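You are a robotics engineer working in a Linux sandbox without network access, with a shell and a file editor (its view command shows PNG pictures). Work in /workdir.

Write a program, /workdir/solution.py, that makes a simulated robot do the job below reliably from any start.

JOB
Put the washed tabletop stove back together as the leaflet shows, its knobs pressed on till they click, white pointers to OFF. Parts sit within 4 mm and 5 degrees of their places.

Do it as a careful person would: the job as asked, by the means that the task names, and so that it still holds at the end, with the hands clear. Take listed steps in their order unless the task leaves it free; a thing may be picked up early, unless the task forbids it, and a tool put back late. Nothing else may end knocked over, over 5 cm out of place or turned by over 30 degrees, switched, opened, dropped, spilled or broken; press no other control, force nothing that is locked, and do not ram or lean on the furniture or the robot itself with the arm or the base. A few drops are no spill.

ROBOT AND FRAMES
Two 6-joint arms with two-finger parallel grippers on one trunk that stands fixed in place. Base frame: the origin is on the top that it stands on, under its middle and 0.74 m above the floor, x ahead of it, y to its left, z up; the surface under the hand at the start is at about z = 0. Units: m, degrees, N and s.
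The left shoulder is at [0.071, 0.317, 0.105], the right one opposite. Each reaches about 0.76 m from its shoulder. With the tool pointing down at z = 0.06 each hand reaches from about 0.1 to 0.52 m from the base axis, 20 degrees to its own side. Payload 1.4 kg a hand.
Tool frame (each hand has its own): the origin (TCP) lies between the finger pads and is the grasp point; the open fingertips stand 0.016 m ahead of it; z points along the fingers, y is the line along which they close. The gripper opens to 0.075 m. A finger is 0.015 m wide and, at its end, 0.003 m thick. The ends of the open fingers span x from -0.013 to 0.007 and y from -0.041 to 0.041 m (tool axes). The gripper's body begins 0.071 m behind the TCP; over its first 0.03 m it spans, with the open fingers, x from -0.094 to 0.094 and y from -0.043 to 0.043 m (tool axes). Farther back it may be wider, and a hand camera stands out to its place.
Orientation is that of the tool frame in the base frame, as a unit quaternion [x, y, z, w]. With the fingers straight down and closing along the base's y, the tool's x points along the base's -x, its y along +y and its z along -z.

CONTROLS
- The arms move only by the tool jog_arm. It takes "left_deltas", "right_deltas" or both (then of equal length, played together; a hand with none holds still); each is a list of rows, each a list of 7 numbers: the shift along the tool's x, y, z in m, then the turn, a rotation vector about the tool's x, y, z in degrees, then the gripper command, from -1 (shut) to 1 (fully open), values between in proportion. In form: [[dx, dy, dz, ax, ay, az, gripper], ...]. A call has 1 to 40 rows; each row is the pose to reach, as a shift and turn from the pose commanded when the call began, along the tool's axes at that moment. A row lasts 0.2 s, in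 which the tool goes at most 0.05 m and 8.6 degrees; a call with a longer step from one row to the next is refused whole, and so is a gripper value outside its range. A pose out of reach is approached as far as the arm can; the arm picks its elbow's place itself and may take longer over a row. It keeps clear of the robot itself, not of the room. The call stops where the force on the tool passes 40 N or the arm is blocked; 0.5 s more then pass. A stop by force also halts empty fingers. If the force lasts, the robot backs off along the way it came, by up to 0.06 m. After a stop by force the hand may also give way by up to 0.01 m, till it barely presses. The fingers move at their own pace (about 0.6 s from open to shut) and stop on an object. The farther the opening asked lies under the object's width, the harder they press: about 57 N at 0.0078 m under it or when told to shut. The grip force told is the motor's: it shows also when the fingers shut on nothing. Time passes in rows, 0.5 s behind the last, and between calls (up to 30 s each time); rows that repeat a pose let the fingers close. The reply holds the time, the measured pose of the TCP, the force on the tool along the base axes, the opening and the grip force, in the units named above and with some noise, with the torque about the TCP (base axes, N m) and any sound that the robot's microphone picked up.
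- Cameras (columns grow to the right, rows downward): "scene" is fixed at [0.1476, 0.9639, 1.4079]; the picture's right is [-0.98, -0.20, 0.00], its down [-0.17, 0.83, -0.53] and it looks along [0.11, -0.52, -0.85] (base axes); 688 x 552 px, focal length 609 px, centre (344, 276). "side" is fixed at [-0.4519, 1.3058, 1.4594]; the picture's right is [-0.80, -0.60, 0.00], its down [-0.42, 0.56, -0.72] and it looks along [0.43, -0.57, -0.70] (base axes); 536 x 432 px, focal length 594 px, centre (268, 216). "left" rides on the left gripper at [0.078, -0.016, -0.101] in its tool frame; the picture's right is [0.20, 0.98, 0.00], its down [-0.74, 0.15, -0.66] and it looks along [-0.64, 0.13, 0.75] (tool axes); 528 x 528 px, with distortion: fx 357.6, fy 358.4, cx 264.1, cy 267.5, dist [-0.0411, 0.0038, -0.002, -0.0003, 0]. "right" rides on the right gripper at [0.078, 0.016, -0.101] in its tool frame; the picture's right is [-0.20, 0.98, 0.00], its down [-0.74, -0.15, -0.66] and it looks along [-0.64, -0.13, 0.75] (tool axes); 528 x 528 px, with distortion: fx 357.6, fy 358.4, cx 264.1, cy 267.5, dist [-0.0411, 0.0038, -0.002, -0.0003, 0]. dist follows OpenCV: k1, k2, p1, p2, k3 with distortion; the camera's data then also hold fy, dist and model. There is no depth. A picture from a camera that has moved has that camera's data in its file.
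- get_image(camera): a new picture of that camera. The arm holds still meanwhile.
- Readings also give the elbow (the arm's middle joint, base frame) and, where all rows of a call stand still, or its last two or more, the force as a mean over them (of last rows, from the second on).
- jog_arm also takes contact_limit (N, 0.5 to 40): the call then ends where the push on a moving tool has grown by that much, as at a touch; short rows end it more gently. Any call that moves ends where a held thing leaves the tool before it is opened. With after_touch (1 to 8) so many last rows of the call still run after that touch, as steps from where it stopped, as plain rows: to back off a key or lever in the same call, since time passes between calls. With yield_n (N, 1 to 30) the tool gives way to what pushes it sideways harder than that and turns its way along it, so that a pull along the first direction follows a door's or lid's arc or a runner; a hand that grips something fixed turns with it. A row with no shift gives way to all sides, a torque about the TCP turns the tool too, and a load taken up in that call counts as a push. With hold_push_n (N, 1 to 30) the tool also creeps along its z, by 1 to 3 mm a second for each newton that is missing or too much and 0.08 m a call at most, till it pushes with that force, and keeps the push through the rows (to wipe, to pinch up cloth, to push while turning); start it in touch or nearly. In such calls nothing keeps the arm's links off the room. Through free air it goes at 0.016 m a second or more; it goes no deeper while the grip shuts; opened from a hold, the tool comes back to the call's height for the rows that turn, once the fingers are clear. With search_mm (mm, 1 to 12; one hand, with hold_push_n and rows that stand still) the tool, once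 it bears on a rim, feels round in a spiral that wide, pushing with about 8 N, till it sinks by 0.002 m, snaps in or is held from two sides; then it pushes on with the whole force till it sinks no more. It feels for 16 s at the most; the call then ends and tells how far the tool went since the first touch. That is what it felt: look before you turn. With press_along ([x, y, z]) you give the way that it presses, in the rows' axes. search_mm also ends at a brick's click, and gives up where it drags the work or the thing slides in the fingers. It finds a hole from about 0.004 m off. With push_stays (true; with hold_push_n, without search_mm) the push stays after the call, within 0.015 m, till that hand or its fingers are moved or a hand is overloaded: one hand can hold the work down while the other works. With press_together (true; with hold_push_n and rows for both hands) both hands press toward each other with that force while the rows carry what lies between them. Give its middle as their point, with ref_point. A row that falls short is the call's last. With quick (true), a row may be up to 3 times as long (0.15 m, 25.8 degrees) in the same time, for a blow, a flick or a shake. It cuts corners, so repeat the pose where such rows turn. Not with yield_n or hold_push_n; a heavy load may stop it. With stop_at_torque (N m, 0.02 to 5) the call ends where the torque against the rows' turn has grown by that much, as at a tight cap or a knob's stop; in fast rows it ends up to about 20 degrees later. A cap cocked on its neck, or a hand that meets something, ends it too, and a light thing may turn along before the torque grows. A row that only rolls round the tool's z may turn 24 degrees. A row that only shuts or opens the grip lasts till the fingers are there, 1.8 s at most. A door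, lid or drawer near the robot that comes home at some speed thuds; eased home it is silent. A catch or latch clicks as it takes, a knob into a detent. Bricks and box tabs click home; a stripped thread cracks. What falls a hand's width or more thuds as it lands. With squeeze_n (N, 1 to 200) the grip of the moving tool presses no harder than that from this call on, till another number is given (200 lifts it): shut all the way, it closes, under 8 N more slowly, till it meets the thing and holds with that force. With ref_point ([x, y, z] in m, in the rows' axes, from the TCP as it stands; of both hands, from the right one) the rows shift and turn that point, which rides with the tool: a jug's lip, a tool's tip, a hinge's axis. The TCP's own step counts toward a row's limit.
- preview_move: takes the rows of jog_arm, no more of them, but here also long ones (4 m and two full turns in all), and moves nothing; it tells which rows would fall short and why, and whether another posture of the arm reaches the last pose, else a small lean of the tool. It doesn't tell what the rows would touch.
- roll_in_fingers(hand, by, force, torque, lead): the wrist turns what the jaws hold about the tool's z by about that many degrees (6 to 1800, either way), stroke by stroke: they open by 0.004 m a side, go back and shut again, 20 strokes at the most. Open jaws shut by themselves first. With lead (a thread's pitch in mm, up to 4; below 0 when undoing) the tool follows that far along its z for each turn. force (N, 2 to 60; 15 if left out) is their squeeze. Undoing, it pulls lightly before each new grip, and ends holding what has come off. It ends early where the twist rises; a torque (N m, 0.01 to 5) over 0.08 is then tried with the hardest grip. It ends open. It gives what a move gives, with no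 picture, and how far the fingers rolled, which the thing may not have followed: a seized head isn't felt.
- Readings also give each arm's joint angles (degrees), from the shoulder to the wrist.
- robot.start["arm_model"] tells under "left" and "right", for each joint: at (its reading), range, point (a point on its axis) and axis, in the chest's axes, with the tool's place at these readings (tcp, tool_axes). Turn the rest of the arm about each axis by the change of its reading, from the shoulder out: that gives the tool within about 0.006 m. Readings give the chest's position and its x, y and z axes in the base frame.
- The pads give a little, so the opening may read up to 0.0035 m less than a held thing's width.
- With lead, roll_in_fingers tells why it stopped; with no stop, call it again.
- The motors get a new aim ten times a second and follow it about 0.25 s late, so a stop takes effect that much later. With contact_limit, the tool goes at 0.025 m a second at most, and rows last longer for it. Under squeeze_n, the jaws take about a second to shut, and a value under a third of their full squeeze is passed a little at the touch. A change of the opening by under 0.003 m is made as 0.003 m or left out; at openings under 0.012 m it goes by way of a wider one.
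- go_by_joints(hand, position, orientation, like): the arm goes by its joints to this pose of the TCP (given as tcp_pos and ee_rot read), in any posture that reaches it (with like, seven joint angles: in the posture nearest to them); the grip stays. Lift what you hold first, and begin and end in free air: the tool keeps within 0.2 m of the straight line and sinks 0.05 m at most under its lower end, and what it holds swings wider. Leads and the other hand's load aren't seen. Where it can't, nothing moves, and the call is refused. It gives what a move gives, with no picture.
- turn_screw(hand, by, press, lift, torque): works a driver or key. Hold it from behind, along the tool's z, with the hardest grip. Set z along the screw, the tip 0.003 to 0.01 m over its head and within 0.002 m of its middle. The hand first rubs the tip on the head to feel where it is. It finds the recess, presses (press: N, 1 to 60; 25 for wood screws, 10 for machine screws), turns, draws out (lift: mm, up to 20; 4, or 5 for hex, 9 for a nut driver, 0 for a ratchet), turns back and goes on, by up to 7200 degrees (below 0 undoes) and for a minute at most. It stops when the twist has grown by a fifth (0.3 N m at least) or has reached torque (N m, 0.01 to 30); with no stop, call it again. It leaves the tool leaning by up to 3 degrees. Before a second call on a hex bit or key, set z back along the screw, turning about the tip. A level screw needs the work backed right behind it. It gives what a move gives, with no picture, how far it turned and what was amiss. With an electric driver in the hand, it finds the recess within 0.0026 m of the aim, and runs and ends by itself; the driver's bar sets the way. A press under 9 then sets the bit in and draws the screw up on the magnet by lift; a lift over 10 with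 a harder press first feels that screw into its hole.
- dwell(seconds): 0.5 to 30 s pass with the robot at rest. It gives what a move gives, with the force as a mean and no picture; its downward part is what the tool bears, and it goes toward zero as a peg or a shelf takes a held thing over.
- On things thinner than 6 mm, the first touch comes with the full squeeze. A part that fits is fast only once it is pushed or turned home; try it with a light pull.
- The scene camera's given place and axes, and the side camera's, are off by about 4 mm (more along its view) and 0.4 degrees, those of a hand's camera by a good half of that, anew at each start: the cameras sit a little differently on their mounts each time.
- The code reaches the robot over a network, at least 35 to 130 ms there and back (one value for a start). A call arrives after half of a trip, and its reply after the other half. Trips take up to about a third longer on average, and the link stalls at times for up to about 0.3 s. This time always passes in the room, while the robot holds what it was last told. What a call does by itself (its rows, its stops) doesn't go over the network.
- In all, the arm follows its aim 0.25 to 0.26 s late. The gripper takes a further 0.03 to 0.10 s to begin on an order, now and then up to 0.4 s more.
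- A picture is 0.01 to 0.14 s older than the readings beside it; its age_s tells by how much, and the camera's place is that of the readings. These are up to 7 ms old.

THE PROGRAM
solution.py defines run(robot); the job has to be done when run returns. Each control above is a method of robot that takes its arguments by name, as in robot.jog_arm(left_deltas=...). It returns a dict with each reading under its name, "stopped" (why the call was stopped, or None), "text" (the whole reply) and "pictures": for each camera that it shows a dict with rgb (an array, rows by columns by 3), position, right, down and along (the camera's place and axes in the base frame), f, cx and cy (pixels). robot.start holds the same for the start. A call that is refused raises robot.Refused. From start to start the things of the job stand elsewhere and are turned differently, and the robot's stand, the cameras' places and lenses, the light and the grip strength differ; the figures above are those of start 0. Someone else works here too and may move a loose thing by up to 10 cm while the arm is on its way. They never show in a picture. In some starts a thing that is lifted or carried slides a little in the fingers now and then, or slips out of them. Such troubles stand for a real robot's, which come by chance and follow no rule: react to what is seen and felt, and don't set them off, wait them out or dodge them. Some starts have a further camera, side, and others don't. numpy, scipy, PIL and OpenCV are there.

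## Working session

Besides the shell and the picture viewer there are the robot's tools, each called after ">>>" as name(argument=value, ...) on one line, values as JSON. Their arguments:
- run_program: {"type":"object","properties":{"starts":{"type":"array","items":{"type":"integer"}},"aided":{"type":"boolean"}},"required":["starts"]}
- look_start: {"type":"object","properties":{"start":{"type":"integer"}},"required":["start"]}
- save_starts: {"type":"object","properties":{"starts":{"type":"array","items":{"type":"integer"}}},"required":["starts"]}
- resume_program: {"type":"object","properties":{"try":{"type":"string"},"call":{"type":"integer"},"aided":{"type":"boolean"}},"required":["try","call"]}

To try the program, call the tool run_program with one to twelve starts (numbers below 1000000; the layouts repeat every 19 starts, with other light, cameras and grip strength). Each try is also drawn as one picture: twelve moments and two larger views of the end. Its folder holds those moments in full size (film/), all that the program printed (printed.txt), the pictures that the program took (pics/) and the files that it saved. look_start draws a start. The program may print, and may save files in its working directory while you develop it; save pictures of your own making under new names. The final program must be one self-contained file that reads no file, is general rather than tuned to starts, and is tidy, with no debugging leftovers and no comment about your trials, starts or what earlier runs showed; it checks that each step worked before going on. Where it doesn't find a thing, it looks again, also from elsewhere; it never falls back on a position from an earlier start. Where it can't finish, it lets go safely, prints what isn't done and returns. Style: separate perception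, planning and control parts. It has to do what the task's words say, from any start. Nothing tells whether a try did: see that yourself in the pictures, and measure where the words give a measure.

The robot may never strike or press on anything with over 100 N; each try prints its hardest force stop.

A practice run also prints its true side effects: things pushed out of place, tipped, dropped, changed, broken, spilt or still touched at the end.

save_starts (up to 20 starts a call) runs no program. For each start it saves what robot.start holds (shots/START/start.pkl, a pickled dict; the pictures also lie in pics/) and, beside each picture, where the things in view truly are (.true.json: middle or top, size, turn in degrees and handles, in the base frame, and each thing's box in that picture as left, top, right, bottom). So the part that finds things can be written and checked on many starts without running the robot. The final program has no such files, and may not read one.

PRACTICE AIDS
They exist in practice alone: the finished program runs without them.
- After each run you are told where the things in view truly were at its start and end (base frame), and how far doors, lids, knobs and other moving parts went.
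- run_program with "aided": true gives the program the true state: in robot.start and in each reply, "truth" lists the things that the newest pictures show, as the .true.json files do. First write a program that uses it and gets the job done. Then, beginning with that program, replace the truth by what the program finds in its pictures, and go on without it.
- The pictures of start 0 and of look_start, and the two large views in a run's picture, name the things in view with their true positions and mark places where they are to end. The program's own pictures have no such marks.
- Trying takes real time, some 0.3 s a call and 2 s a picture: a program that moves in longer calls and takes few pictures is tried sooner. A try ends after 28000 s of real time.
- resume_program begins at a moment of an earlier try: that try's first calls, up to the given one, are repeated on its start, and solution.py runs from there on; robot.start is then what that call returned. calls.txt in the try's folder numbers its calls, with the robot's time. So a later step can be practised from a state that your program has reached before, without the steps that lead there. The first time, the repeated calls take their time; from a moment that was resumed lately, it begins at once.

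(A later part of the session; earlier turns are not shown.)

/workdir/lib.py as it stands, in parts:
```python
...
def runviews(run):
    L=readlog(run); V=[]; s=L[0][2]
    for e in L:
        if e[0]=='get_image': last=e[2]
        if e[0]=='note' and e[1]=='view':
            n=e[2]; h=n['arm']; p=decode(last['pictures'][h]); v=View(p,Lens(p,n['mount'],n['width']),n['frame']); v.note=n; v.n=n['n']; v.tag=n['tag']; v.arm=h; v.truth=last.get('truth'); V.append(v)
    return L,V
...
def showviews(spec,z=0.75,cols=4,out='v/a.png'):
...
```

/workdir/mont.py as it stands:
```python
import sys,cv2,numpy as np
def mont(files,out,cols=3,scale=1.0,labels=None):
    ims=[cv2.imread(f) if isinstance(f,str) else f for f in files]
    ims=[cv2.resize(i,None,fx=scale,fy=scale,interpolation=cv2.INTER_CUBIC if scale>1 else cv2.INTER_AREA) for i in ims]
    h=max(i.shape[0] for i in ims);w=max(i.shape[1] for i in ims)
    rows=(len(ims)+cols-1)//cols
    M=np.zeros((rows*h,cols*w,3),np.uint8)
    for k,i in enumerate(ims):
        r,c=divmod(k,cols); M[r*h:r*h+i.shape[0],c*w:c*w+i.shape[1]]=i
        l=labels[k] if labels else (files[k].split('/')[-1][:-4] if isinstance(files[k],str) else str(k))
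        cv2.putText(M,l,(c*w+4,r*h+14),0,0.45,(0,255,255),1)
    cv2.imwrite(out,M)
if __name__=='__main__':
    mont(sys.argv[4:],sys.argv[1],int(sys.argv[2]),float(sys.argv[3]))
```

```bash
cd /workdir; cat src/g_control.py src/h_task.py
```

```text
# ======================================================================
# Control
# ======================================================================
class Setback(Exception):
    """A step didn't work; the caller may look again and repeat it."""


def read_pose(reply, name):
    return pose(Rotation.from_quat(reply[name + "_ee_rot"]).as_matrix(), reply[name + "_tcp_pos"])


def posture_of(reply, name):
    side = SIDE[name]
    j = np.array(reply[name + "_joint angles"]) * DEG
    rough = np.array([-side * j[0], j[1], j[3], j[4], -side * (j[5] - np.pi / 2), -side * j[6]])
    fine = inverse(side, read_pose(reply, name))
    return fine if abs(fine - rough).max() < 0.4 * DEG else rough


class Arm:
    """One arm's readings and commands, in the joint angles that its motors read."""
    LAG = np.array([0.25, 0.55, 0.5, 0.55, 0.4, 0.35]) * DEG     # how far friction keeps a joint behind
    RUN_IN = 1.2 * DEG                                            # how far it must go to lag that steadily

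    def __init__(self, robot, name):
        self.robot, self.name, self.side = robot, name, SIDE[name]
        self.clicked = False
        self.read(robot.start)
        self.aim = forward(self.side, self.q)
        self.aim_known = False
        self.opening = FULL_OPENING
        self.bias = np.zeros(6)

    def read(self, reply):
        self.reply = reply
        self.q = posture_of(reply, self.name)
        self.width = reply[self.name + "_gripper_width"]
        self.clicked |= any(sound in str(reply.get("heard")) for sound in ("snap", "click"))

    def play(self, poses, **options):
        """Send poses as rows of one call; returns why it was cut short, or None."""
        steps = to_vector(inv(self.aim) @ np.asarray(poses)) * ([1] * 3 + [1 / DEG] * 3)
        rows = np.c_[steps, np.full(len(steps), 2 * self.opening / FULL_OPENING - 1)]
        self.read(self.robot.jog_arm(**{self.name + "_deltas": rows.tolist()}, **options))
        self.aim = poses[-1]
        trouble = self.reply["stopped"] or ("out of reach" if "out of reach" in self.reply["text"] else None)
        if trouble or "hold_push_n" in options:
            self.aim, self.aim_known = forward(self.side, self.q), False
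        return trouble

    def run(self, postures, **options):
        """Go through postures, a row each, with rows added where a step would be too long."""
        poses = [self.aim]
        for target in forward(self.side, np.clip(postures, JOINT_LOW - DEG, JOINT_HIGH + DEG)):
            origin, step = poses[-1], to_vector(inv(poses[-1]) @ target)
            count = int(max(norm(step[:3]) / 0.046, norm(step[3:]) / (8 * DEG))) + 1
            poses += [origin @ from_vector(step * (k + 1) / count) for k in range(count)]
        for k in range(1, len(poses), 40):
            stopped = self.play(poses[k:k + 40], **options)
            if stopped:
                return stopped
        return None

    def travel(self, path, speed=1.0):
        """Follow a path of postures, starting and ending gently."""
        places = forward(self.side, path)
        steps = to_vector(inv(places[:-1]) @ places[1:])
        length = np.r_[0, np.cumsum(np.maximum.reduce([
            norm(steps[:, :3]) / 0.04, norm(steps[:, 3:]) / (7 * DEG),
            abs(np.diff(path, axis=0)).max(1) / (8 * DEG)]) + 1e-6)]
        count = int(length[-1] / speed) + 4
        pace = np.minimum(np.minimum(np.arange(1, count + 1), np.arange(count, 0, -1)), 4)
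        marks = np.cumsum(pace) / pace.sum() * length[-1]
        rows = np.stack([np.interp(marks, length, column) for column in path.T], 1)
        self.must(self.run(np.vstack([rows, rows[-1:]])))

    def rehearse(self, path, gate, tolerance):
        """Rows that follow a path exactly from its row number gate on, in spite of friction and sag.

        The arm runs up to the gate until it arrives within the tolerance, and ends at the first row.
        """
        way = np.where(path[-1] >= path[gate], 1, -1)
        fade = np.clip(1 - np.arange(len(path)) / (gate - 1), 0, 1)[:, None]
        lacking = np.maximum(self.RUN_IN - (path[gate - 1] - path[0]) * way, 0)
        rows = path + way * (self.LAG - lacking * fade)
        rows = np.vstack([rows[0] - 2 * way * self.LAG, rows])
        self.bias = np.zeros(6)
        for attempt in range(4):
            self.must(self.run(np.vstack([rows[:1], rows[:gate + 2], rows[gate + 1]]) + self.bias))
            miss = to_vector(inv(forward(self.side, path[gate])) @ forward(self.side, self.q))
            back = rows[gate::-2] + self.bias
            self.bias += (path[gate] - self.q) * (1 if attempt == 0 else 0.7)
            self.must(self.run(np.vstack([back, rows[0] + self.bias])))
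            if norm(miss[:3]) + 0.03 * norm(miss[3:]) < tolerance:
                break
        return rows + self.bias

    def follow(self, path):
        """Go along a short path, each joint led by its lag."""
        lead = np.sign(np.gradient(path, axis=0)) * self.LAG
        self.must(self.run((path + lead + self.bias)[np.r_[:len(path), -1]]))

    def press(self, down, force):
        """Push straight along a direction in the tool frame."""
        self.play([self.aim] * 12, hold_push_n=force, press_along=list(down))
        print("   press", self.reply["stopped"], self.reply.get("heard"))

    def feel_round(self, down, reach):
        """Push gently along a direction in the tool frame, circling until the load sinks in."""
        self.play([self.aim] * 6, hold_push_n=6, search_mm=reach / MM, press_along=list(down))
        print("   feel", self.reply["stopped"], self.reply.get("heard"))

    def must(self, trouble):
        if trouble:
            raise Setback("the %s arm was held up: %s" % (self.name, trouble))

    def grip(self, opening):
        self.opening = float(np.clip(opening, 0, FULL_OPENING))
        self.play([self.aim] * 4)

    def open_wide(self):
        if self.opening < FULL_OPENING:
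            self.grip(FULL_OPENING)

    def holds(self, width, slack=0.004):
        """Whether the shut fingers have something of about this width between them."""
        return self.opening == 0 and self.width > 0.0008 and abs(self.width - width) < slack

    def rezero(self):
        """In free air, make the commanded pose known again after a stop or a push."""
        here = forward(self.side, self.q)
        try:
            self.read(self.robot.go_by_joints(
                hand=self.name, position=here[:3, 3].tolist(),
                orientation=Rotation.from_matrix(here[:3, :3]).as_quat().tolist(),
                like=list(self.reply[self.name + "_joint angles"])))
        except self.robot.Refused:
            return
        self.aim, self.aim_known = here, True


# ======================================================================
# Task
# ======================================================================
class Workshop:
    """The robot together with what it knows of the table: moving about, and looking."""

    def __init__(self, robot):
        self.robot = robot
        self.arms = {name: Arm(robot, name) for name in SIDE}
        self.samples = robot.start["pictures"]
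        mounts = {name: inv(read_pose(robot.start, name)) @ camera_pose(self.samples[name]) for name in SIDE}
        self.calibration = Calibration(mounts, guess_stove(self.fixed_view(self.samples["scene"])))
        self.things = []
        self.floor = 0.095
        self.parked = set()
        self.unseen = {}
        self.tried = []

    @property
    def stove(self):
        return self.calibration.stove

    @staticmethod
    def fixed_view(picture):
        return View(picture, Lens(picture), camera_pose(picture))

    def model(self, arm):
        return self.calibration.arms[arm.name]

    def tool(self, arm):
        return self.model(arm).tool(arm.q)

    def other(self, arm):
        return self.arms["left" if arm.name == "right" else "right"]

    def lens(self, arm):
        return Lens(self.samples[arm.name], self.model(arm).mount, arm.width)

    def bodies(self, without=None):
        return fixtures(self.stove) + self.covers(without)

    def covers(self, without=None):
        return [(thing.kind.shape, thing.frame) for thing in self.things if thing is not without]

    def space(self, arm, without=None, alone=False):
        """The room that an arm has; if it is to be alone, with the other arm taken as parked."""
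        other = self.other(arm)
        q = parking(self.space(other)) if alone and other.name not in self.parked else other.q
        return Space(self.model(arm), self.bodies(without), arm_points(other.side, q), self.floor, self.tried)

    def nearest_arm(self, point):
        return min(self.arms.values(), key=lambda arm: norm(point - arm_base(arm.side)))

    def beneath(self, frame):
        """Where a part would lie if it fell straight down."""
        return upright(frame, PLATE_HEIGHT if self.on_stove(frame[:3, 3]) else 0.007)

    # ------------------------------------------------------------------ moving
    def park(self, arm):
        if arm.name not in self.parked:
            self.drive(arm, parking(self.space(arm)))
            self.parked.add(arm.name)

    def move(self, arm, goal, load=None, without=None):
        """Take an arm through free air to a posture, the other arm out of its way first."""
        self.park(self.other(arm))
        self.drive(arm, goal, load, without)

    def drive(self, arm, goal, load=None, without=None):
        self.parked.discard(arm.name)
        if not arm.aim_known:
            arm.rezero()
        path, _ = self.space(arm, without).route(arm.q, goal, arm.width, load)
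        if path is None:
            raise Setback("no way was found for the %s arm" % arm.name)
        arm.travel(path, 1.0 if load is None else 0.6)

    def postures(self, arm, tools):
        path = self.model(arm).joints(tools)
        if joint_room(path).min() < -DEG:
            raise Setback("a move is out of the %s arm's reach" % arm.name)
        return path

    def line(self, arm, tool, heights):
        """Postures with the tool at these heights above a pose."""
        return self.postures(arm, pose(pos=np.outer(heights, UP)) @ tool)

    # ------------------------------------------------------------------ looking
    def picture(self, arm, doubt=None, fewest=4):
        """A view from the hand's camera; with a doubt, it also sights the stove and calibrates."""
        picture = self.robot.get_image(camera=arm.name)["pictures"][arm.name]
        read_camera = camera_pose(picture)
        view = View(picture, self.lens(arm), self.model(arm).camera(arm.q, read_camera))
        if doubt:
            if arm.width > FULL_OPENING - 0.0005:
                self.calibration.add_fingertips(arm.name, view)
            seen, information, words = sight_stove(view, self.stove, doubt, self.covers())
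            if words >= fewest:
                stove_in_camera = inv(view.frame) @ seen
                self.calibration.add(arm.name, arm.q, read_camera, stove_in_camera, information)
                view.frame = self.stove @ inv(stove_in_camera)
        return view

    def calibrate(self, arm, count=8):
        """Look at the stove's lettering from postures as unlike each other as can be."""
        used = []
        for _ in range(2 * count):
            sightings = len(self.calibration.sightings[arm.name])
            if sightings >= count:
                break
            model, words = self.model(arm), apply(self.stove, [place for _, place in LETTERING])
            targets = apply(self.stove, [[STEM_X + 0.02, k * BURNER_PITCH / 2, 0] for k in range(-2, 3)])
            q = np.vstack([viewpoints(model, target, [0.2, 0.25, 0.3]) for target in targets])
            seen = coverage(model, self.lens(arm), q, words, 25, 0.4).sum(1)
            weights = [1, 1, 1, 1, 1, 0.4]
            novelty = np.min([norm((q - old) * weights) for old in used], 0) if used else 0.2 * seen
            posture = first_clear(self.space(arm, alone=True), q,
                                  np.where(seen >= 5, -novelty - 0.03 * seen, np.inf), arm.width)
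            if posture is None:
                break
            used.append(posture)
            self.move(arm, posture)
            self.picture(arm, 0.02 if sightings < 2 else 0.008 if sightings < 5 else 0.005, 5 if sightings < 2 else 4)
        return len(self.calibration.sightings[arm.name]) >= 3

    def table_points(self, arm):
        """Places beside the stove that the arm can reach."""
        x, y = (grid.ravel() for grid in np.meshgrid(np.arange(-0.27, 0.31, 0.03), np.arange(0.25, 0.68, 0.03)))
        points = np.c_[x + self.stove[0, 3], y * arm.side + self.stove[1, 3], 0 * x + BOARD_HEIGHT]
        reach = norm((points - arm_base(arm.side))[:, :2])
        return points[(reach > 0.07) & (reach < 0.69)]

    def sweep(self, arm, points, worth, most):
        """Views that between them show the points; each view lowers the worth of what it shows."""
        q = overviews(self.model(arm))
        shown = coverage(self.model(arm), self.lens(arm), q, points, 35, 0.45)
        for _ in range(most):
            gain = shown @ worth
            posture = first_clear(self.space(arm, alone=True), q, np.where(gain > 0, -gain, np.inf), arm.width)
            if posture is None:
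                return
            chosen = norm(q - posture).argmin()
            worth[shown[chosen]] *= 0.15
            shown[chosen] = False
            self.move(arm, posture)
            yield self.picture(arm)

    def take_stock(self, view, families=FAMILIES, level=0.007):
        """Bring the list of loose parts up to date with a view."""
        screens = [(CASING, self.stove)] + [(t.kind.shape, t.frame) for t in self.things
                                            if t.kind is GUARD or t.seat is not None]
        found = [thing for thing in find_parts(view, families, level, screens) if self.has_room(thing)]
        for old in list(self.things):
            loose = old.seat is None and old.kind.family in families and abs(old.frame[2, 3] - level) < 0.025
            if loose and not any(overlap(old, new) for new in found) and self.is_gone(view, old):
                self.things.remove(old)
        for new in found:
            if any(old.seat is not None and old.kind.family == new.kind.family and overlap(old, new)
                   for old in self.things):
                continue
            rivals = [old for old in self.things if old.seat is None and overlap(old, new)]
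            if all(old.doubtful or merit(new) > merit(old) - 0.08 for old in rivals):
                self.things = [old for old in self.things if old not in rivals[1:]]
                if rivals:
                    vars(rivals[0]).update(vars(new))
                else:
                    self.things.append(new)

    def has_room(self, thing):
        """Whether a part could really be there, clear of stove, leaflet, walls and robot."""
        return all(shape.distance(apply(inv(frame), [thing.middle]))[0] > 0.4 * min(thing.kind.radius, 0.02)
                   for shape, frame in fixtures(self.stove))

    def is_gone(self, view, thing):
        covers, ray = self.bodies(thing), thing.middle - view.eye
        if norm(ray) > 0.33 or -unit(ray)[2] < 0.6 or share_in_view(view, thing.kind, thing.frame, covers) < 0.85:
            return False
        again = track(view, thing.kind, thing.frame, [0.005] * 3 + [0.05] * 3, covers, 8)
        return again.score < 0.55 or not has_hue(view, thing.kind, again.frame)

    def lacking(self, kinds):
        return [kind for kind in kinds if sum(thing.kind is kind for thing in self.things) < len(kind.seats)]

    def survey(self, kinds, views_per_arm):
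        """Look over the table on both sides until parts of all the kinds are known."""
        for arm in sorted(self.arms.values(), key=lambda arm: arm.name in self.parked):
            points, views = self.table_points(arm), []
            worth = self.unseen.setdefault(arm.name, np.ones(len(points)))
            worth = self.unseen[arm.name] = np.resize(worth, len(points)) / worth.max()
            for view in self.sweep(arm, points, worth, views_per_arm):
                self.take_stock(view)
                views.append(view)
                if not self.lacking(kinds) or (worth > 0.1).mean() < 0.03:
                    break
            guard = find_guard(views, BOARD_HEIGHT) if self.lacking([GUARD]) else None
            if guard is not None:
                self.things.append(Thing(GUARD, guard))
            if not self.lacking(kinds):
                return

    def look_at(self, arm, target, avoid=(), alone=True):
        """A close, steep view of a point, from elsewhere than the eyes to avoid.

        If the arm isn't alone, the other one stays where it is.
        """
        model = self.model(arm)
        q = viewpoints(model, target, [0.18, 0.21, 0.24, 0.28, 0.33])
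        eyes = (model.tool(q) @ model.mount)[:, :3, 3]
        costs = (4 * norm(target - eyes) + abs(np.arccos(unit(eyes - target)[:, 2]) - 0.45) + 0.2 * abs(q[:, 5])
                 + sum(np.clip(1 - norm(eyes - eye) / 0.1, 0, 1) for eye in avoid))
        posture = first_clear(self.space(arm, alone=alone), q, costs, FULL_OPENING, 0.015)
        if posture is None:
            raise Setback("the %s arm can't get a look at a place" % arm.name)
        arm.open_wide()
        (self.move if alone else self.drive)(arm, posture)
        return self.picture(arm, 0.001 if target[2] > PLATE_HEIGHT and self.on_stove(target) else None)

    def locate(self, thing, arm):
        """Look closely where a part is believed to be; it is struck off the list if it isn't there."""
        if thing.kind is GUARD:
            views = [self.look_at(arm, apply(thing.frame, [0, y, GUARD.height])) for y in (-0.2, 0.2)]
            seen = track_guard(views, thing.frame, [0.004, 0.005, 0.002, 0.005, 0.03, 0.02], self.bodies(thing), 0.08)
            print("   guard", seen.frame[:3, 3] * 1e3, seen.score)
            thing.frame, thing.doubtful = seen.frame, seen.score < 0.45
        else:
            thing.doubtful = True
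            view = self.look_at(arm, thing.middle)
            self.take_stock(view)
            if self.on_stove(thing.middle):
                self.take_stock(view, [thing.kind.family], PLATE_HEIGHT)
        if thing.doubtful and thing in self.things:
            self.things.remove(thing)

    def search(self, kind):
        """Look for a missing part, on the stove and round it."""
        self.survey([kind], 6)

    def on_stove(self, point):
        return (abs(apply(inv(self.stove), point))[:2] < [PLATE_DEPTH / 2 + 0.005, PLATE_WIDTH / 2 + 0.005]).all()


def merit(thing):
    return thing.score - max(thing.range - 0.25, 0) + 3 * thing.kind.radius
```

```bash
cd /workdir; cat src/i_job.py; cat lib.py plan.py
```

```text
@dataclasses.dataclass
class Load:
    """A part in a hand."""
    thing: Thing
    hold: np.ndarray        # its pose in the tool frame
    width: float
    origin: np.ndarray      # where it was taken from


class Handler:
    """Picks parts up and sets them down with one arm, checking each move by sight and feel."""

    def __init__(self, shop, arm):
        self.shop, self.arm = shop, arm

    def rise(self, kind):
        self.arm.follow(self.shop.line(self.arm, self.shop.tool(self.arm), np.linspace(0, hover_height(kind), 8)))

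    def let_go(self, kind, width):
        self.arm.grip(open_for(width))
        self.rise(kind)

    def hover_over(self, thing, plan):
        """Go over a part and fit the planned grip to a picture from there; returns how far that moved it."""
        shop, arm, kind = self.shop, self.arm, thing.kind
        arm.open_wide()
        shop.move(arm, shop.postures(arm, shift(z=hover_height(kind)) @ plan.tool))
        spread = [0.005, 0.001, 0.003, 0.003, 0.03, 0.02] if kind is GUARD else [0.005] * 3 + [0.04] * 3
        seen = track(shop.picture(arm), kind, thing.frame, spread, shop.bodies(thing), 12)
        print("   under", round(seen.score, 2), show(inv(thing.frame) @ seen.frame))
        if seen.score < 0.5:
            thing.doubtful = True
            raise Setback("the %s isn't under the hand" % kind.name)
        frame, moved = settled(seen, thing.frame), norm(seen.middle - thing.middle)
        plan.tool, thing.frame = frame @ inv(thing.frame) @ plan.tool, frame
        return moved

    def pick(self, thing, plan):
        shop, arm, kind = self.shop, self.arm, thing.kind
        tip = apply(inv(thing.frame) @ plan.tool, finger_points(plan.width, 1))[:, 2].min()
        heights, gate = descent(hover_height(kind), kind.height - tip + 0.005, 0)
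        arm.grip(open_for(plan.width))
        rows = arm.rehearse(shop.line(arm, plan.tool, heights), gate, 0.0015)
        thing.doubtful = True
        trouble = arm.run(np.vstack([rows, rows[-1]]))
        short = (inv(plan.tool) @ shop.tool(arm))[:3, 3]
        print("   reach", short * 1e3)
        if trouble or norm(short) > 0.006:
            self.rise(kind)
            raise Setback("the fingers didn't get down to the %s" % kind.name)
        arm.grip(0)
        if not arm.holds(plan.width):
            self.let_go(kind, plan.width)
            raise Setback("the fingers missed the %s (%.4f)" % (kind.name, arm.width))
        hold = centred(inv(shop.tool(arm)) @ thing.frame, plan.hold)
        return Load(thing, hold, plan.width, thing.frame)

    def see_hold(self, load):
        """Take a picture, and measure in it how the part lies in the fingers."""
        arm, thing = self.arm, load.thing
        if not arm.holds(load.width):
            raise Setback("the %s has slipped out" % thing.kind.name)
        view, tool = self.shop.picture(arm), self.shop.tool(arm)
        seen = track_held(view, thing.kind, tool, load.hold)
        print("   hold", round(seen.score, 2), show(inv(tool @ load.hold) @ seen.frame))
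        if seen.score < 0.4:
            raise Setback("the %s can't be made out in the hand" % thing.kind.name)
        thing.frame, load.hold = seen.frame, inv(tool) @ seen.frame
        return view

    def carry(self, load, targets, costs=0.0):
        """Take the load over that one of the targets which suits the hand best, and return it."""
        shop, arm, kind = self.shop, self.arm, load.thing.kind
        costs = costs + tool_costs(shop.space(arm, load.thing, alone=True), targets @ inv(load.hold),
                                   open_for(load.width), hover_height(kind), 0)
        if not np.isfinite(costs.min()):
            raise Setback("the %s can't be set down as it is held" % kind.name)
        target = targets[costs.argmin()]
        hover = shop.postures(arm, shift(z=hover_height(kind)) @ target @ inv(load.hold))
        shop.move(arm, hover, apply(load.hold, outline(kind)), load.thing)
        return target

    def lower(self, load, target, lead):
        """Bring the load straight down until it rests."""
        heights, gate = descent(hover_height(load.thing.kind), lead + 0.005, -0.003)
        rows = self.arm.rehearse(self.shop.line(self.arm, target @ inv(load.hold), heights), gate, 0.0006)
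        self.arm.must(self.arm.run(np.vstack([rows, rows[-1]])))

    def height_over(self, load, target):
        print("   down", show(inv(target) @ self.shop.tool(self.arm) @ load.hold))
        return (self.shop.tool(self.arm) @ load.hold - target)[2, 3]

    def set_down(self, load, place, look=True):
        """Put the load on a free place; returns the pose in which it should come to rest."""
        target = self.carry(load, *tipped(load.thing.kind, place, load.hold))
        if look:
            self.see_hold(load)
        self.lower(load, target, 0.002)
        self.let_go(load.thing.kind, load.width)
        return place

    def put(self, load, place, final=False):
        """Bring the load to its seat or to a stop; returns the pose in which it should rest."""
        guided = final or (load.thing.kind.stops_on_seats and self.shop.on_stove(place[:3, 3]))
        return self.insert(load, place) if guided else self.set_down(load, place)

    def insert(self, load, seat):
        """Bring the load home on a seat and let go; returns the seat as the hand's camera has it."""
        kind = load.thing.kind
        for attempt in range(4):
            target = self.carry(load, alike(kind, seat))
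            view = self.see_hold(load)
            if kind.guide:
                seen = sight_seat(view, kind, target, self.shop.bodies())
                print("   seat", None if seen is None else (seen - target)[:3, 3] * 1e3)
                target = target if seen is None else seen
            if self.thread(load, target, view) if kind is GUARD else self.slip_on(load, target, attempt):
                self.let_go(kind, load.width)
                return target
            self.rise(kind)
        raise Setback("the %s doesn't go home" % kind.name)

    def slip_on(self, load, target, attempt):
        """Lower a round part over its guide, feeling for it if it catches; knobs are pressed till they click."""
        arm, kind = self.arm, load.thing.kind
        arm.clicked = False
        self.lower(load, target, kind.lead)
        down = -self.shop.tool(arm)[2, :3]
        if self.height_over(load, target) > kind.lead / 2:
            arm.feel_round(down, 0.003 + 0.001 * attempt)
        if self.height_over(load, target) > kind.lead / 2:
            return False
        for force in (22, 30) if kind is KNOB else ():
            if not arm.clicked:
                arm.press(down, force)
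        return arm.clicked or kind is not KNOB

    def thread(self, load, target, view):
        """Work the guard into its clips, after the other hand has had a look at its end."""
        shop, arm, helper, thing = self.shop, self.arm, self.shop.other(self.arm), load.thing
        views = [view, shop.look_at(helper, apply(shop.stove, [CLIP_X - 0.02, 0.17 * helper.side, 0.04]), alone=False)]
        seen = track_guard(views, thing.frame, [0.002, 0.005, 0.004, 0.05, 0.01, 0.01], shop.bodies(thing), 0.05)
        print("   both", round(seen.score, 2), show(inv(thing.frame) @ seen.frame))
        if seen.score < 0.45:
            return False
        thing.frame, load.hold = seen.frame, inv(shop.tool(arm)) @ seen.frame
        poses, gate = threading(target, helper.side)
        path = shop.postures(arm, poses @ inv(load.hold))
        arm.must(arm.run(arm.rehearse(path[:gate + 4], gate, 0.0007)[:gate + 2]))
        arm.follow(path[gate:])
        return self.height_over(load, target) < 0.005

    def unload(self, load, stops):
        """After a setback, get the hand empty: a part that is still held goes to a stop or back."""
        arm, thing = self.arm, load.thing
        ways = [functools.partial(self.put, load, stop) for stop in stops[:1]]
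        ways += [functools.partial(self.set_down, load, load.origin, look) for look in (True, False)]
        for way in ways + [functools.partial(self.touch_down, load)]:
            if arm.holds(load.width, 0.02):
                try:
                    thing.frame = way()
                    return
                except Setback as setback:
                    print("Setback:", setback)
        thing.frame = self.shop.beneath(self.shop.tool(arm) @ load.hold)
        arm.grip(open_for(load.width))

    def touch_down(self, load):
        """Lower the load where it is until it meets something, and let go."""
        shop, arm = self.shop, self.arm
        frame = shop.tool(arm) @ load.hold
        drop = apply(frame, outline(load.thing.kind))[:, 2].min() - shop.beneath(frame)[2, 3]
        arm.run(shop.line(arm, shop.tool(arm), np.linspace(0, -drop, 12)), contact_limit=10)
        frame = shop.tool(arm) @ load.hold
        self.let_go(load.thing.kind, load.width)
        return frame


class Assembly:
    """Puts the parts on the stove, step by step as the leaflet shows."""
    PATIENCE = 9    # transfers that may be begun for one seat

    def __init__(self, robot):
        self.shop = Workshop(robot)
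        self.hands = {name: Handler(self.shop, arm) for name, arm in self.shop.arms.items()}

    def prepare(self):
        shop = self.shop
        for arm in sorted(shop.arms.values(), key=lambda arm: abs(shop.tool(arm)[1, 3])):
            shop.park(arm)
        for arm in shop.arms.values():
            if not shop.calibrate(arm):
                raise Setback("the %s camera doesn't find the stove" % arm.name)
        shop.survey(KINDS, 8)
        shop.floor = 0.06

    def build(self, steps=STEPS):
        for kinds in steps:
            for kind, seat in self.far_to_near(kinds):
                self.fill(kind, seat)

    def open_seats(self, kinds):
        taken = [(thing.kind, thing.seat) for thing in self.shop.things]
        return [(kind, k) for kind in kinds for k in range(len(kind.seats)) if (kind, k) not in taken]

    def loose(self, kind):
        return [thing for thing in self.shop.things if thing.kind is kind and thing.seat is None]

    def far_to_near(self, kinds):
        """The open seats, farthest from where the parts lie first, so that the nearer ones can serve as stops."""
        supply = np.mean([thing.middle for kind in kinds for thing in self.loose(kind)] or [np.zeros(3)], 0)
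        return sorted(self.open_seats(kinds), key=lambda seat: -norm(
            (self.shop.stove @ seat[0].seats[seat[1]])[:3, 3] - supply))

    def stops(self, thing, seat):
        """Where a part may be set down on its way."""
        kind = thing.kind
        if kind.stops_on_seats:
            places = [kind.seats[k] for _, k in self.open_seats([kind]) if k != seat]
        else:
            places = [pose(rot_z(yaw * DEG), (-0.066, y * BURNER_PITCH, 0)) for y in (-0.5, 0.5)
                      for yaw in range(0, 360, 45 if kind is KNOB else 360) if kind is not GUARD]
        places = [self.shop.stove @ place for place in places]
        return [place for place in places if not any(
            other.seat is None and overlap(other, Thing(kind, place)) for other in self.shop.things)]

    def plan(self, thing, seat, arms=tuple(SIDE)):
        spaces = {name: self.shop.space(arm, thing, alone=True) for name, arm in self.shop.arms.items()}
        return plan_transfer(spaces, thing, self.shop.stove @ thing.kind.seats[seat], self.stops(thing, seat), arms)

    def fill(self, kind, seat):
        """Get a part onto a seat, looking again and starting over after each setback."""
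        for _ in range(self.PATIENCE):
            try:
                self.transfer(kind, seat)
            except Setback as setback:
                print("Setback:", setback)
            if (kind, seat) not in self.open_seats([kind]):
                return
        raise Setback("no %s could be put on" % kind.name)

    def choose(self, kind, seat):
        """The part to move next and the hand for it; what lies on the stove goes first."""
        shop = self.shop
        for thing in self.loose(kind):
            if thing.doubtful:
                shop.locate(thing, shop.nearest_arm(thing.middle))
        if len(self.loose(kind)) < len(self.open_seats([kind])):
            shop.search(kind)
        things = [thing for thing in self.loose(kind) if shop.on_stove(thing.middle)] or self.loose(kind)
        plans = [(plan.cost, plan.arm, thing) for thing in things for plan in [self.plan(thing, seat)] if plan]
        if not plans:
            for thing in things:
                thing.doubtful = True
            raise Setback("no %s is within reach" % kind.name)
        _, name, thing = min(plans, key=lambda option: option[0])
        return thing, self.hands[name]

    def line_up(self, hand, thing, seat):
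        """Hover over a part until a picture from there confirms the grip that is planned."""
        for _ in range(4):
            plan = self.plan(thing, seat, [hand.arm.name])
            if plan is None:
                raise Setback("the %s can't be gripped" % thing.kind.name)
            self.shop.tried.append(plan.tool)
            if hand.hover_over(thing, plan) < 0.008:
                return plan
        raise Setback("the %s doesn't hold still in the pictures" % thing.kind.name)

    def transfer(self, kind, seat):
        """Move one part one leg of its way to a seat."""
        shop = self.shop
        thing, hand = self.choose(kind, seat)
        if not shop.on_stove(thing.middle):
            shop.locate(thing, hand.arm)
        if thing not in self.loose(kind):
            raise Setback("the %s isn't where it was" % kind.name)
        plan = self.line_up(hand, thing, seat)
        print(" >", kind.name, seat, plan.arm, "final" if plan.final else "stop", "cost %.1f" % plan.cost, "lean %.0f" % (np.arccos(min(1, -plan.tool[2, 2])) / DEG))
        load = hand.pick(thing, plan)
        shop.tried.pop()
        try:
            hand.rise(kind)
            hand.see_hold(load)
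            thing.frame = hand.put(load, plan.target, plan.final)
        except Setback:
            shop.tried.append(shop.tool(hand.arm))
            hand.unload(load, self.stops(thing, seat))
            raise
        self.check(hand.arm, thing, seat if plan.final else None)

    def check(self, arm, thing, seat):
        """See whether a part rests where it was put; if that is its seat, it counts as done."""
        shop, kind = self.shop, thing.kind
        arm.open_wide()
        if kind is GUARD:
            ends = [apply(shop.stove, [CLIP_X - 0.02, 0.17 * looker.side, 0.04]) for looker in shop.arms.values()]
            views = [shop.look_at(shop.nearest_arm(end), end) for end in ends]
            seen = track_guard(views, thing.frame, [0.005, 0.003, 0.005, 0.04, 0.05, 0.03], shop.bodies(thing))
            home = track_guard(views, thing.frame, [0.001, 0.002, 0.001, 0.003, 0.02, 0.004], shop.bodies(thing))
            seen = home if home.score > seen.score - 0.06 else seen
        else:
            seen = track(shop.picture(arm), kind, thing.frame, [0.003] * 3 + [0.1] * 3, shop.bodies(thing), 8)
        print("   rests", round(seen.score, 2), show(inv(thing.frame) @ seen.frame))
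        if not rests_at(seen, thing.frame):
            raise Setback("the %s doesn't rest as it should" % kind.name)
        thing.doubtful, thing.seat = False, seat
        if seat is not None:
            thing.frame = shop.stove @ kind.seats[seat]


def show(f):
    return (to_vector(f) * ([1e3] * 3 + [1 / DEG] * 3)).round(1)
import glob,sys,os,pickle,json,time
for _f in sorted(glob.glob('/workdir/src/[a-z]_*.py')): exec(compile(open(_f).read(),_f,'exec'))
from mont import mont
np.set_printoptions(precision=2,suppress=True,linewidth=180)
def bgr(a): return np.ascontiguousarray(a[...,::-1]).astype('u1')
def overlay(v,items,ctr=None,half=70,z=3,gam=0.75,col=(0,255,0),step=0.002):
    if ctr is None: x0=y0=0; size=tuple(int(k*z) for k in v.lens.size)
    else: x0,y0=(np.round(v.project(np.array(ctr)))-half).astype(int); size=(int(2*half*z),)*2
    A=np.array([[z,0,-(x0-0.5)*z-0.5],[0,z,-(y0-0.5)*z-0.5]],float)
    im=cv2.warpAffine(bgr((v.rgb/255.)**gam*255),A,size,flags=cv2.INTER_CUBIC)
    for it in items:
        P,_=visible_edges(v,it[0],it[1],step)
        for p in v.project(P)@A[:,:2].T+A[:,2]: cv2.circle(im,tuple(np.round(p).astype(int)),1 if z>1.5 else 0,it[2] if len(it)>2 else col,-1)
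    return im
def read_pose(d,h): return pose(Rotation.from_quat(d[h+'_ee_rot']).as_matrix(),d[h+'_tcp_pos'])
def oldlog(run):
    L=pickle.load(open(f'/workdir/runs/{run}/log.pkl','rb')); out=[]
    mounts={h:inv(read_pose(L[0],h))@camera_pose(L[0]['pics'][h]) for h in SIDE}
    for d in L:
        if 'left_tcp_pos' in d: last=d
        if d['kind']=='pic' and d['cam'] in SIDE:
            h=d['cam']; out.append((h,inverse(SIDE[h],read_pose(last,h)),d['pics'][h],last[h+'_gripper_width']))
    return L[0],mounts,out
def readlog(run):
    out=[]
    with open(glob.glob(f'/workdir/runs/{run}*')[0]+'/log.pk','rb') as f:
        while True:
            try: out.append(pickle.load(f))
            except Exception: return out
def decode(p): return {**p,'rgb':cv2.imdecode(p['rgb'],1)}
def truth_things(ts):
    out=[]
    for t in ts:
        for k in KINDS:
            if k.name in t['name']:
                yaw=(t['yaw']+(90 if k in(KNOB,GUARD) else 0))*DEG; th=Thing(k,pose(rot_z(yaw),np.array(t['centre'])-UP*k.height/2)); th.tilt=t['tilt']; out.append(th)
    return out
def shot(i):
    s=pickle.load(open(f'/workdir/shots/{i}/start.pkl','rb')); ts={}
    for f in glob.glob(f'/workdir/shots/{i}/pics/*.true.json'):
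        for t in json.load(open(f))['things']: ts[t['name'],tuple(t['centre'])]=t
    return s,list(ts.values())
def true_stove(ts):
    t=[t for t in ts if 'tabletop stove' in t['name']][0]; return pose(rot_z((t['yaw']+90)*DEG),[*t['centre'][:2],PLATE_HEIGHT])@shift(-0.007)
def dataset(run):
    L=readlog(run); cal=[e[2] for e in L if e[0]=='note' and e[1]=='cal'][0]; V=[]; ts={}
    for e in L:
        if e[0]=='get_image' or e[0]=='start':
            for t in e[2].get('truth',[]): ts[t['name'],tuple(t['centre'])]=t
        if e[0]=='get_image': last=e[2]
        if e[0]=='note' and e[1]=='view':
            n=e[2]; h=n['arm']; p=decode(last['pictures'][h]); m=ArmModel(SIDE[h],cal['mounts'][h],cal['errors'][h])
            v=View(p,Lens(p,m.mount,n['width']),n['frame']); v.tag=n['tag']; v.arm=h; V.append(v)
    ts=list(ts.values()); fix=cal['stove']@inv(true_stove(ts)); th=truth_things(ts)
    for t in th: t.frame=(fix if run.startswith('008') else shift(*(cal['stove']-true_stove(ts))[:3,3]))@t.frame
    return cal,V,th
RUNS=['008_start3']+[f'009_start{i}' for i in (39,40,42,43,47,53)]
def runviews(run):
    L=readlog(run); V=[]; s=L[0][2]
    for e in L:
        if e[0]=='get_image': last=e[2]
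        if e[0]=='note' and e[1]=='view':
            n=e[2]; h=n['arm']; p=decode(last['pictures'][h]); v=View(p,Lens(p,n['mount'],n['width']),n['frame']); v.note=n; v.n=n['n']; v.tag=n['tag']; v.arm=h; v.truth=last.get('truth'); V.append(v)
    return L,V
KN={k.name:k for k in KINDS}
def believed(v): return [Thing(KN[k],f,seat=s) for k,f,s in v.note['things']]
def showviews(spec,z=0.75,cols=4,out='v/a.png'):
    ims=[]
    for run,ns in spec:
        L,V=runviews(run)
        for n in ns:
            v=min(V,key=lambda v:abs(v.n-n)); im=overlay(v,[(t.kind.shape,t.frame) for t in believed(v)],z=z,step=0.004)
            cv2.putText(im,f'{run[-2:]}:{v.n} {v.tag}',(20,14),0,0.45,(0,255,255),1); ims.append(im)
    mont(ims,out,cols)
from lib import *
s0,_=shot(0); mounts={h:inv(read_pose(s0,h))@camera_pose(s0['pictures'][h]) for h in SIDE}
def spaces(S,things,without):
    B=fixtures(S)+[(t.kind.shape,t.frame) for t in things if t is not without]
    M={h:ArmModel(SIDE[h],mounts[h]) for h in SIDE}
    return {h:Space(M[h],B,arm_points(-SIDE[h],parking(Space(M['left' if h=='right' else 'right'],B,np.array([[0,0,5.]]),0.05))),0.05) for h in SIDE}
def tilted(t,S):
    if t.tilt<5 or t.kind is GUARD: return t
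    p=t.middle; y=p[1]-S[1,3]; f=t.kind.family
    d=180 if f=='knob' or p[0]<0.2 else -90 if f=='ring' and y<0.28 or f=='bowl' and y<-0.56 else 0
    t.frame=pose(rot_z(d*DEG)@rot_y(t.tilt*DEG)@rot_z(-d*DEG)@t.frame[:3,:3],p)@shift(z=-t.kind.height/2); return t
def layout(i):
    s,ts=shot(i); S=true_stove(ts); return S,[tilted(t,S) for t in truth_things(ts)]+[Thing(KNOB,pose(rot_z(i*1.3),[*k,0])) for k in pickle.load(open('extra_knobs.pkl','rb'))[i]]
if __name__=='__main__':
 for i in (range(int(sys.argv[1]),19,2) if len(sys.argv)==2 else map(int,sys.argv[2:])):
    S,th=layout(i); out=[]; t0=time.time()
    for step in STEPS:
        todo=sorted([(k,j) for k in step for j in range(len(k.seats))],key=lambda kj:kj[0].seats[kj[1]][1,3]*(-1 if kj[0].family in('bowl','cover') else 1))
        for k,j in todo:
            seat=S@k.seats[j]; txt=''; cur=None
            for _ in range(3):
                c=[cur] if cur else [t for t in th if t.kind is k and t.seat is None]
                if not c: txt='?'; break
                P=[]
                for t in c:
                    if k.family in('bowl','support'): stops=[S@x for n,x in enumerate(k.seats) if n!=j]
                    elif k is GUARD: stops=[]
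                    else: stops=[S@pose(rot_z(a*DEG),(-0.066,y,0)) for y in(-.073,.073) for a in(range(0,360,45) if k is KNOB else[0])]
                    stops=[x for x in stops if not any(o.kind.family==k.family and norm((o.frame-x)[:3,3])<0.03 for o in th)]
                    p=plan_transfer(spaces(S,th,t),t,seat,stops)
                    if p: P.append((p.cost,p,t))
                if not P: txt+='FAIL'+str([t.frame[:2,3].round(2).tolist() for t in c]); t=c[0]; t.frame=seat; t.seat=j; break
                _,p,t=min(P,key=lambda x:x[0]); sl=abs((inv(t.frame)@p.tool)[2,1])>0.02; t.frame=p.target; cur=t; txt+='%s%.0f%s%s/%.0f'%(p.arm[0],tilt_of(p.tool*[1,-1,-1,1])/DEG,'s' if k is KNOB and p.width>0.02 else '','*'*int(sl),p.cost)+('' if p.final else '>')
                if p.final: t.seat=j; break
            out.append(txt)
        out.append('|')
    print(i,' '.join(out),'%.0fs'%(time.time()-t0),flush=True)
```

```bash
cd /workdir; ls runs | tail -14; for s in 60 62; do echo == $s; grep -v -E "reach \[|down|hold [01]|seat |rests|under" runs/016_start$s*/dev.txt | cut -c1-170 | head -60; done
```

```text
015_start28
015_start57
016_start58
016_start60
016_start61
016_start62
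016_start63
016_start67
016_start68
016_start69
016_start70
016_start71
016_start72
016_start74
== 60
 70  lacking ['large flame ring', 'knob'] 14
 75  > drip bowl 0 right final cost 2.0 lean 0
101  > drip bowl 1 right final cost 7.0 lean 40
123 Setback: no drip bowl is within reach
135 Setback: the drip bowl isn't where it was
145 Setback: the drip bowl isn't where it was
164 Setback: no drip bowl is within reach
189 Setback: no drip bowl is within reach
214 Setback: no drip bowl is within reach
239 Setback: the drip bowl isn't where it was
262 Setback: no drip bowl is within reach
285 Setback: the drip bowl isn't where it was
285 Traceback (most recent call last):
  File "solution.py", line 2070, in build
    self.fill(kind, seat)
    ~~~~~~~~~^^^^^^^^^^^^
  File "solution.py", line 2110, in fill
    raise Setback("no %s could be put on" % kind.name)
<run_path>.Setback: no drip bowl could be put on

285 cpu 118 clock 678.8
== 62
 70  lacking [] 16
 75  > drip bowl 0 right final cost 2.0 lean 8
 99    feel None None
108  > drip bowl 1 right final cost 2.2 lean 0
140  > drip bowl 1 right final cost 2.2 lean 8
165  > drip bowl 2 right final cost 3.0 lean 12
196  > medium flame ring 0 left stop cost 3.7 lean 0
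221  > medium flame ring 0 right final cost 1.1 lean 0
238   STOP 238 stopped in row 6 (right hand): it sank and bears again, or is held from two sides; the commanded pose is now the measured one
238    feel stopped in row 6 (right hand): it sank and bears again, or is held from two sides; the commanded pose is now the measured one None
242 Setback: no small flame ring is within reach
246 Setback: no small flame ring is within reach
248 Setback: no small flame ring is within reach
250 Setback: no small flame ring is within reach
252 Setback: no small flame ring is within reach
254 Setback: no small flame ring is within reach
256 Setback: no small flame ring is within reach
258 Setback: no small flame ring is within reach
260 Setback: no small flame ring is within reach
260 Traceback (most recent call last):
  File "solution.py", line 2070, in build
    self.fill(kind, seat)
    ~~~~~~~~~^^^^^^^^^^^^
  File "solution.py", line 2110, in fill
    raise Setback("no %s could be put on" % kind.name)
<run_path>.Setback: no small flame ring could be put on

260 cpu 78 clock 641.7
```

```bash
cd /workdir; grep -v -E "reach \[|down|hold [01]|seat |rests|under" runs/016_start63*/dev.txt | cut -c1-170 | head -70; awk '$1>=430 && $1<=560' runs/016_start63*/dev.txt | cut -c1-150 | head -70
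```

```text
 72  lacking ['drip bowl', 'small flame ring', 'knob'] 13
 93  > drip bowl 0 right final cost 5.0 lean 26
122  > drip bowl 1 right final cost 2.6 lean 16
150  > drip bowl 2 right final cost 2.1 lean 11
181  > medium flame ring 0 left final cost 0.8 lean 16
225 Setback: no small flame ring is within reach
246  > small flame ring 0 left final cost 6.4 lean 21
268  > small flame ring 0 left stop cost 9.4 lean 33
295  > small flame ring 0 left final cost 1.4 lean 8
317  > large flame ring 0 left final cost 0.3 lean 8
341  > large flame cover 0 right stop cost 4.7 lean 0
367  > large flame cover 0 left final cost 2.2 lean 8
393  > small flame cover 0 right final cost 0.9 lean 16
419  > medium flame cover 0 right final cost 0.5 lean 8
446  > pot support 2 left final cost 0.8 lean 16
473  > pot support 1 left final cost 0.2 lean 8
501  > pot support 0 left final cost 0.5 lean 8
528    guard [ 334.9 -187.    10.7] 0.5524936407073047
530  > wind guard 0 right final cost 5.8 lean 35
543    both 0.63 [-0.1 -1.1 -1.4  0.4 -0.1 -0. ]
560    both 0.65 [-0.4  3.6 -2.8  2.5  0.3 -0.4]
577    both 0.6 [-0.3  3.9 -1.8  2.9  0.8 -0.6]
594    both 0.67 [-1.1  3.2 -5.5  2.3 -0.6 -0.4]
620 Setback: the wind guard doesn't go home
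625    guard [ 338.3 -187.4    8.3] 0.610802090126514
629    guard [ 338.1 -187.9   10.2] 0.575116711578087
631  > wind guard 0 right final cost 6.9 lean 35
644    both 0.59 [-0.2  1.3 -2.   0.8 -0.1 -0. ]
661    both 0.6 [-0.4  3.2 -2.6  3.9  0.6 -0.7]
678    both 0.6 [-1.2  3.4 -5.7  1.5 -1.8 -0. ]
695    both 0.56 [-0.   1.3 -0.3  0.9  0.8 -0.3]
721 Setback: the wind guard doesn't go home
726    guard [ 332.7 -188.     8.9] 0.2580182408985944
732    guard [ 347.5 -465.2    9.8] 0.23648306134276775
732 Setback: the wind guard isn't where it was
734 Setback: no wind guard is within reach
738    guard [  48.2 -244.8   10. ] 0.11983684055072287
741 Setback: no wind guard is within reach
745    guard [ 106.3 -596.7   10.8] 0.20035289956202432
748 Setback: no wind guard is within reach
752    guard [ 109.2 -180.2   10.3] 0.5024636804995525
752 Setback: no wind guard is within reach
756    guard [ 189.4 -182.7    9.1] 0.5461893121391276
760    guard [ 267.6 -182.1    9. ] 0.7403969741302252
766    guard [ 344.2 -182.5   15.6] 0.4184887138449888
772    guard [ 337.1 -454.6   11.8] 0.17530643809365382
772 Setback: the wind guard isn't where it was
772 Traceback (most recent call last):
  File "solution.py", line 2070, in build
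    self.fill(kind, seat)
    ~~~~~~~~~^^^^^^^^^^^^
  File "solution.py", line 2110, in fill
    raise Setback("no %s could be put on" % kind.name)
<run_path>.Setback: no wind guard could be put on

772 cpu 187 clock 1910.0
437    down [ 0.4 -0.3 -0.2  0.  -0.2 -0.2]
437    down [ 0.4 -0.3 -0.2  0.  -0.2 -0.2]
441    rests 0.77 [-0.9 -0.5 -0.1  0.5  0.5 -0. ]
446    under 0.76 [-0.9 -0.9  0.  -0.1  0.2 -0. ]
446  > pot support 2 left final cost 0.8 lean 16
450    reach [0.  0.7 0.1]
453    hold 0.71 [ 0.3 -0.   0.5  0.   0.1 -0. ]
456    hold 0.78 [-0.2  0.2 -0.2  0.6  0.8 -0. ]
465    down [-0.4  0.4  0.5 -0.1 -0.1 -0.2]
465    down [-0.4  0.4  0.5 -0.1 -0.1 -0.2]
469    rests 0.75 [ 0.6  1.5 -0.9  0.4  0.8 -0.1]
473    under 0.81 [ 0.5 -0.4  0.2  0.2  0.1 -0.4]
473  > pot support 1 left final cost 0.2 lean 8
479    reach [ 1.7  0.4 -0.7]
482    hold 0.74 [ 0.4  0.2  0.9 -0.1 -0.1 -0.1]
484    hold 0.76 [-0.1  0.4 -0.3 -0.6  0.5 -0.1]
493    down [ 0.1 -0.1  0.8 -0.  -0.   0.1]
493    down [ 0.1 -0.1  0.8 -0.  -0.   0.1]
497    rests 0.78 [-0.6 -0.7  0.1 -0.8  0.6  0.1]
501    under 0.78 [ 0.8 -0.5  0.3 -0.3 -0.   0. ]
501  > pot support 0 left final cost 0.5 lean 8
505    reach [ 0.1  0.6 -0.8]
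508    hold 0.75 [ 0.3 -0.5  0.6 -0.3 -0.1 -0. ]
510    hold 0.75 [-0.3  0.3 -0.2  0.4  0.6 -0.2]
519    down [ 0.4  0.8  0.7 -0.1  0.4 -0.1]
519    down [ 0.4  0.8  0.7 -0.1  0.4 -0.1]
523    rests 0.77 [-0.   0.6  0.5  0.4  0.9 -0.2]
528    guard [ 334.9 -187.    10.7] 0.5524936407073047
530    under 0.72 [-1.2 -0.1 -2.4 -0.  -1.4 -0.3]
530  > wind guard 0 right final cost 5.8 lean 35
536    reach [ 0.3 -0.2 -0.2]
539    hold 0.83 [ 0.7  0.3  1.1  0.4 -0.4  0.3]
541    hold 0.88 [-0.4 -0.1  0.3 -0.1  0.1  0. ]
543    both 0.63 [-0.1 -1.1 -1.4  0.4 -0.1 -0. ]
554    down [-3.9 -5.9 24.  -2.3  2.2 -0.1]
558    hold 0.73 [0.2 0.6 1.4 1.  0.2 0.2]
560    both 0.65 [-0.4  3.6 -2.8  2.5  0.3 -0.4]
```

```bash
cd /workdir; export OMP_NUM_THREADS=1; cat > t.py <<'E'
from lib import *
showviews([('016_start60',[123,135,145,164]),('016_start62',[242,246]),('016_start63',[225,246])],z=0.9)
for r in ('016_start60','016_start62','016_start63'):
    L,V=runviews(r)
    ts=V[-1].truth
    for t in L[0][2]['truth']:
        if 'bowl' in t['name'] or 'small flame ring' in t['name'] or 'leaflet' in t['name'] or 'stove' in t['name']: print(r[-2:],t['name'],t['centre'],t.get('tilt'),t.get('yaw'),t.get('size'))
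E
python3 t.py; awk '$1>=552 && $1<=725' runs/016_start63*/dev.txt | cut -c1-150
```

```text
60 green tabletop stove [0.33, -0.195, 0.04] 0 -86.0 [0.46, 0.224, 0.08]
60 drip bowl [0.569, -0.682, 0.017] 0 169.0 [0.104, 0.104, 0.014]
60 drip bowl [0.481, -0.815, 0.015] 10 -169.0 [0.104, 0.104, 0.014]
60 small flame ring [0.45, 0.157, 0.019] 0 -179.0 [0.039, 0.037, 0.017]
60 drip bowl [0.214, -0.763, 0.017] 0 -64.0 [0.104, 0.104, 0.014]
60 red stove knob [0.221, 0.25, 0.023] 0 -19.0 [0.032, 0.032, 0.026]
60 red stove knob [0.142, 0.166, 0.013] 0 -14.0 [0.032, 0.032, 0.026]
62 green tabletop stove [0.329, -0.1, 0.04] 0 -86.0 [0.46, 0.224, 0.08]
62 drip bowl [0.537, -0.537, 0.017] 0 9.0 [0.104, 0.104, 0.014]
62 drip bowl [0.49, -0.685, 0.017] 0 48.0 [0.104, 0.104, 0.014]
62 small flame ring [0.547, 0.148, 0.015] 20 -137.0 [0.039, 0.037, 0.017]
62 drip bowl [0.224, -0.709, 0.017] 0 -139.0 [0.104, 0.104, 0.014]
62 red stove knob [0.26, 0.354, 0.023] 0 43.0 [0.032, 0.032, 0.026]
62 red stove knob [0.165, 0.229, 0.013] 0 -89.0 [0.032, 0.032, 0.026]
63 green tabletop stove [0.271, 0.092, 0.04] 0 -88.0 [0.46, 0.224, 0.08]
63 drip bowl [0.529, -0.262, 0.016] 11 -90.0 [0.104, 0.104, 0.014]
63 drip bowl [0.478, -0.416, 0.017] 0 56.0 [0.104, 0.104, 0.014]
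63 small flame ring [0.532, 0.5, 0.015] 24 129.0 [0.039, 0.037, 0.017]
63 drip bowl [0.143, -0.436, 0.017] 11 168.0 [0.104, 0.104, 0.014]
63 red stove knob [0.125, 0.416, 0.013] 0 11.0 [0.032, 0.032, 0.026]
63 red stove knob [0.081, 0.473, 0.013] 0 104.0 [0.032, 0.032, 0.026]
554    down [-3.9 -5.9 24.  -2.3  2.2 -0.1]
558    hold 0.73 [0.2 0.6 1.4 1.  0.2 0.2]
560    both 0.65 [-0.4  3.6 -2.8  2.5  0.3 -0.4]
571    down [-2.1 -5.6 24.  -2.3  2.   0. ]
575    hold 0.65 [ 0.1  0.4  0.5  0.6 -0.4  0.6]
577    both 0.6 [-0.3  3.9 -1.8  2.9  0.8 -0.6]
588    down [-3.6 -7.8 24.6 -2.4  2.2  0.2]
592    hold 0.7 [ 0.1  0.3  0.5  0.5 -0.7  0.4]
594    both 0.67 [-1.1  3.2 -5.5  2.3 -0.6 -0.4]
605    down [-0.1 -2.9 10.4 -1.8  0.3  0.4]
609    hold 0.7 [ 0.7 -0.2  0.2 -0.3 -0.1  0. ]
620 Setback: the wind guard doesn't go home
625    guard [ 338.3 -187.4    8.3] 0.610802090126514
629    guard [ 338.1 -187.9   10.2] 0.575116711578087
631    under 0.73 [-0.3 -0.  -2.   0.  -0.4 -0. ]
631  > wind guard 0 right final cost 6.9 lean 35
637    reach [0.5 0.4 0.4]
640    hold 0.81 [ 0.4  0.4  1.4  0.6 -0.2  0.2]
642    hold 0.87 [-0.4 -0.   0.3 -0.   0.2  0. ]
644    both 0.59 [-0.2  1.3 -2.   0.8 -0.1 -0. ]
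655    down [-3.3 -7.9 23.8 -2.3  2.1  0.1]
659    hold 0.59 [-0.3  0.2  0.3  0.3 -0.2  0.2]
661    both 0.6 [-0.4  3.2 -2.6  3.9  0.6 -0.7]
672    down [-2.8 -6.  23.4 -2.3  1.9 -0.1]
676    hold 0.58 [ 0.3  0.1 -0.3  0.1  0.   1. ]
678    both 0.6 [-1.2  3.4 -5.7  1.5 -1.8 -0. ]
689    down [-1.9 -4.4  9.  -1.2  1.1  0.2]
693    hold 0.6 [-0.4  9.9 -2.9  7.9  0.3 -1.4]
695    both 0.56 [-0.   1.3 -0.3  0.9  0.8 -0.3]
706    down [-1.4 -6.  18.2 -1.4  1.4  0. ]
710    hold 0.63 [ 1.4 -0.2 -1.1 -0.3  0.   2.1]
721 Setback: the wind guard doesn't go home
```

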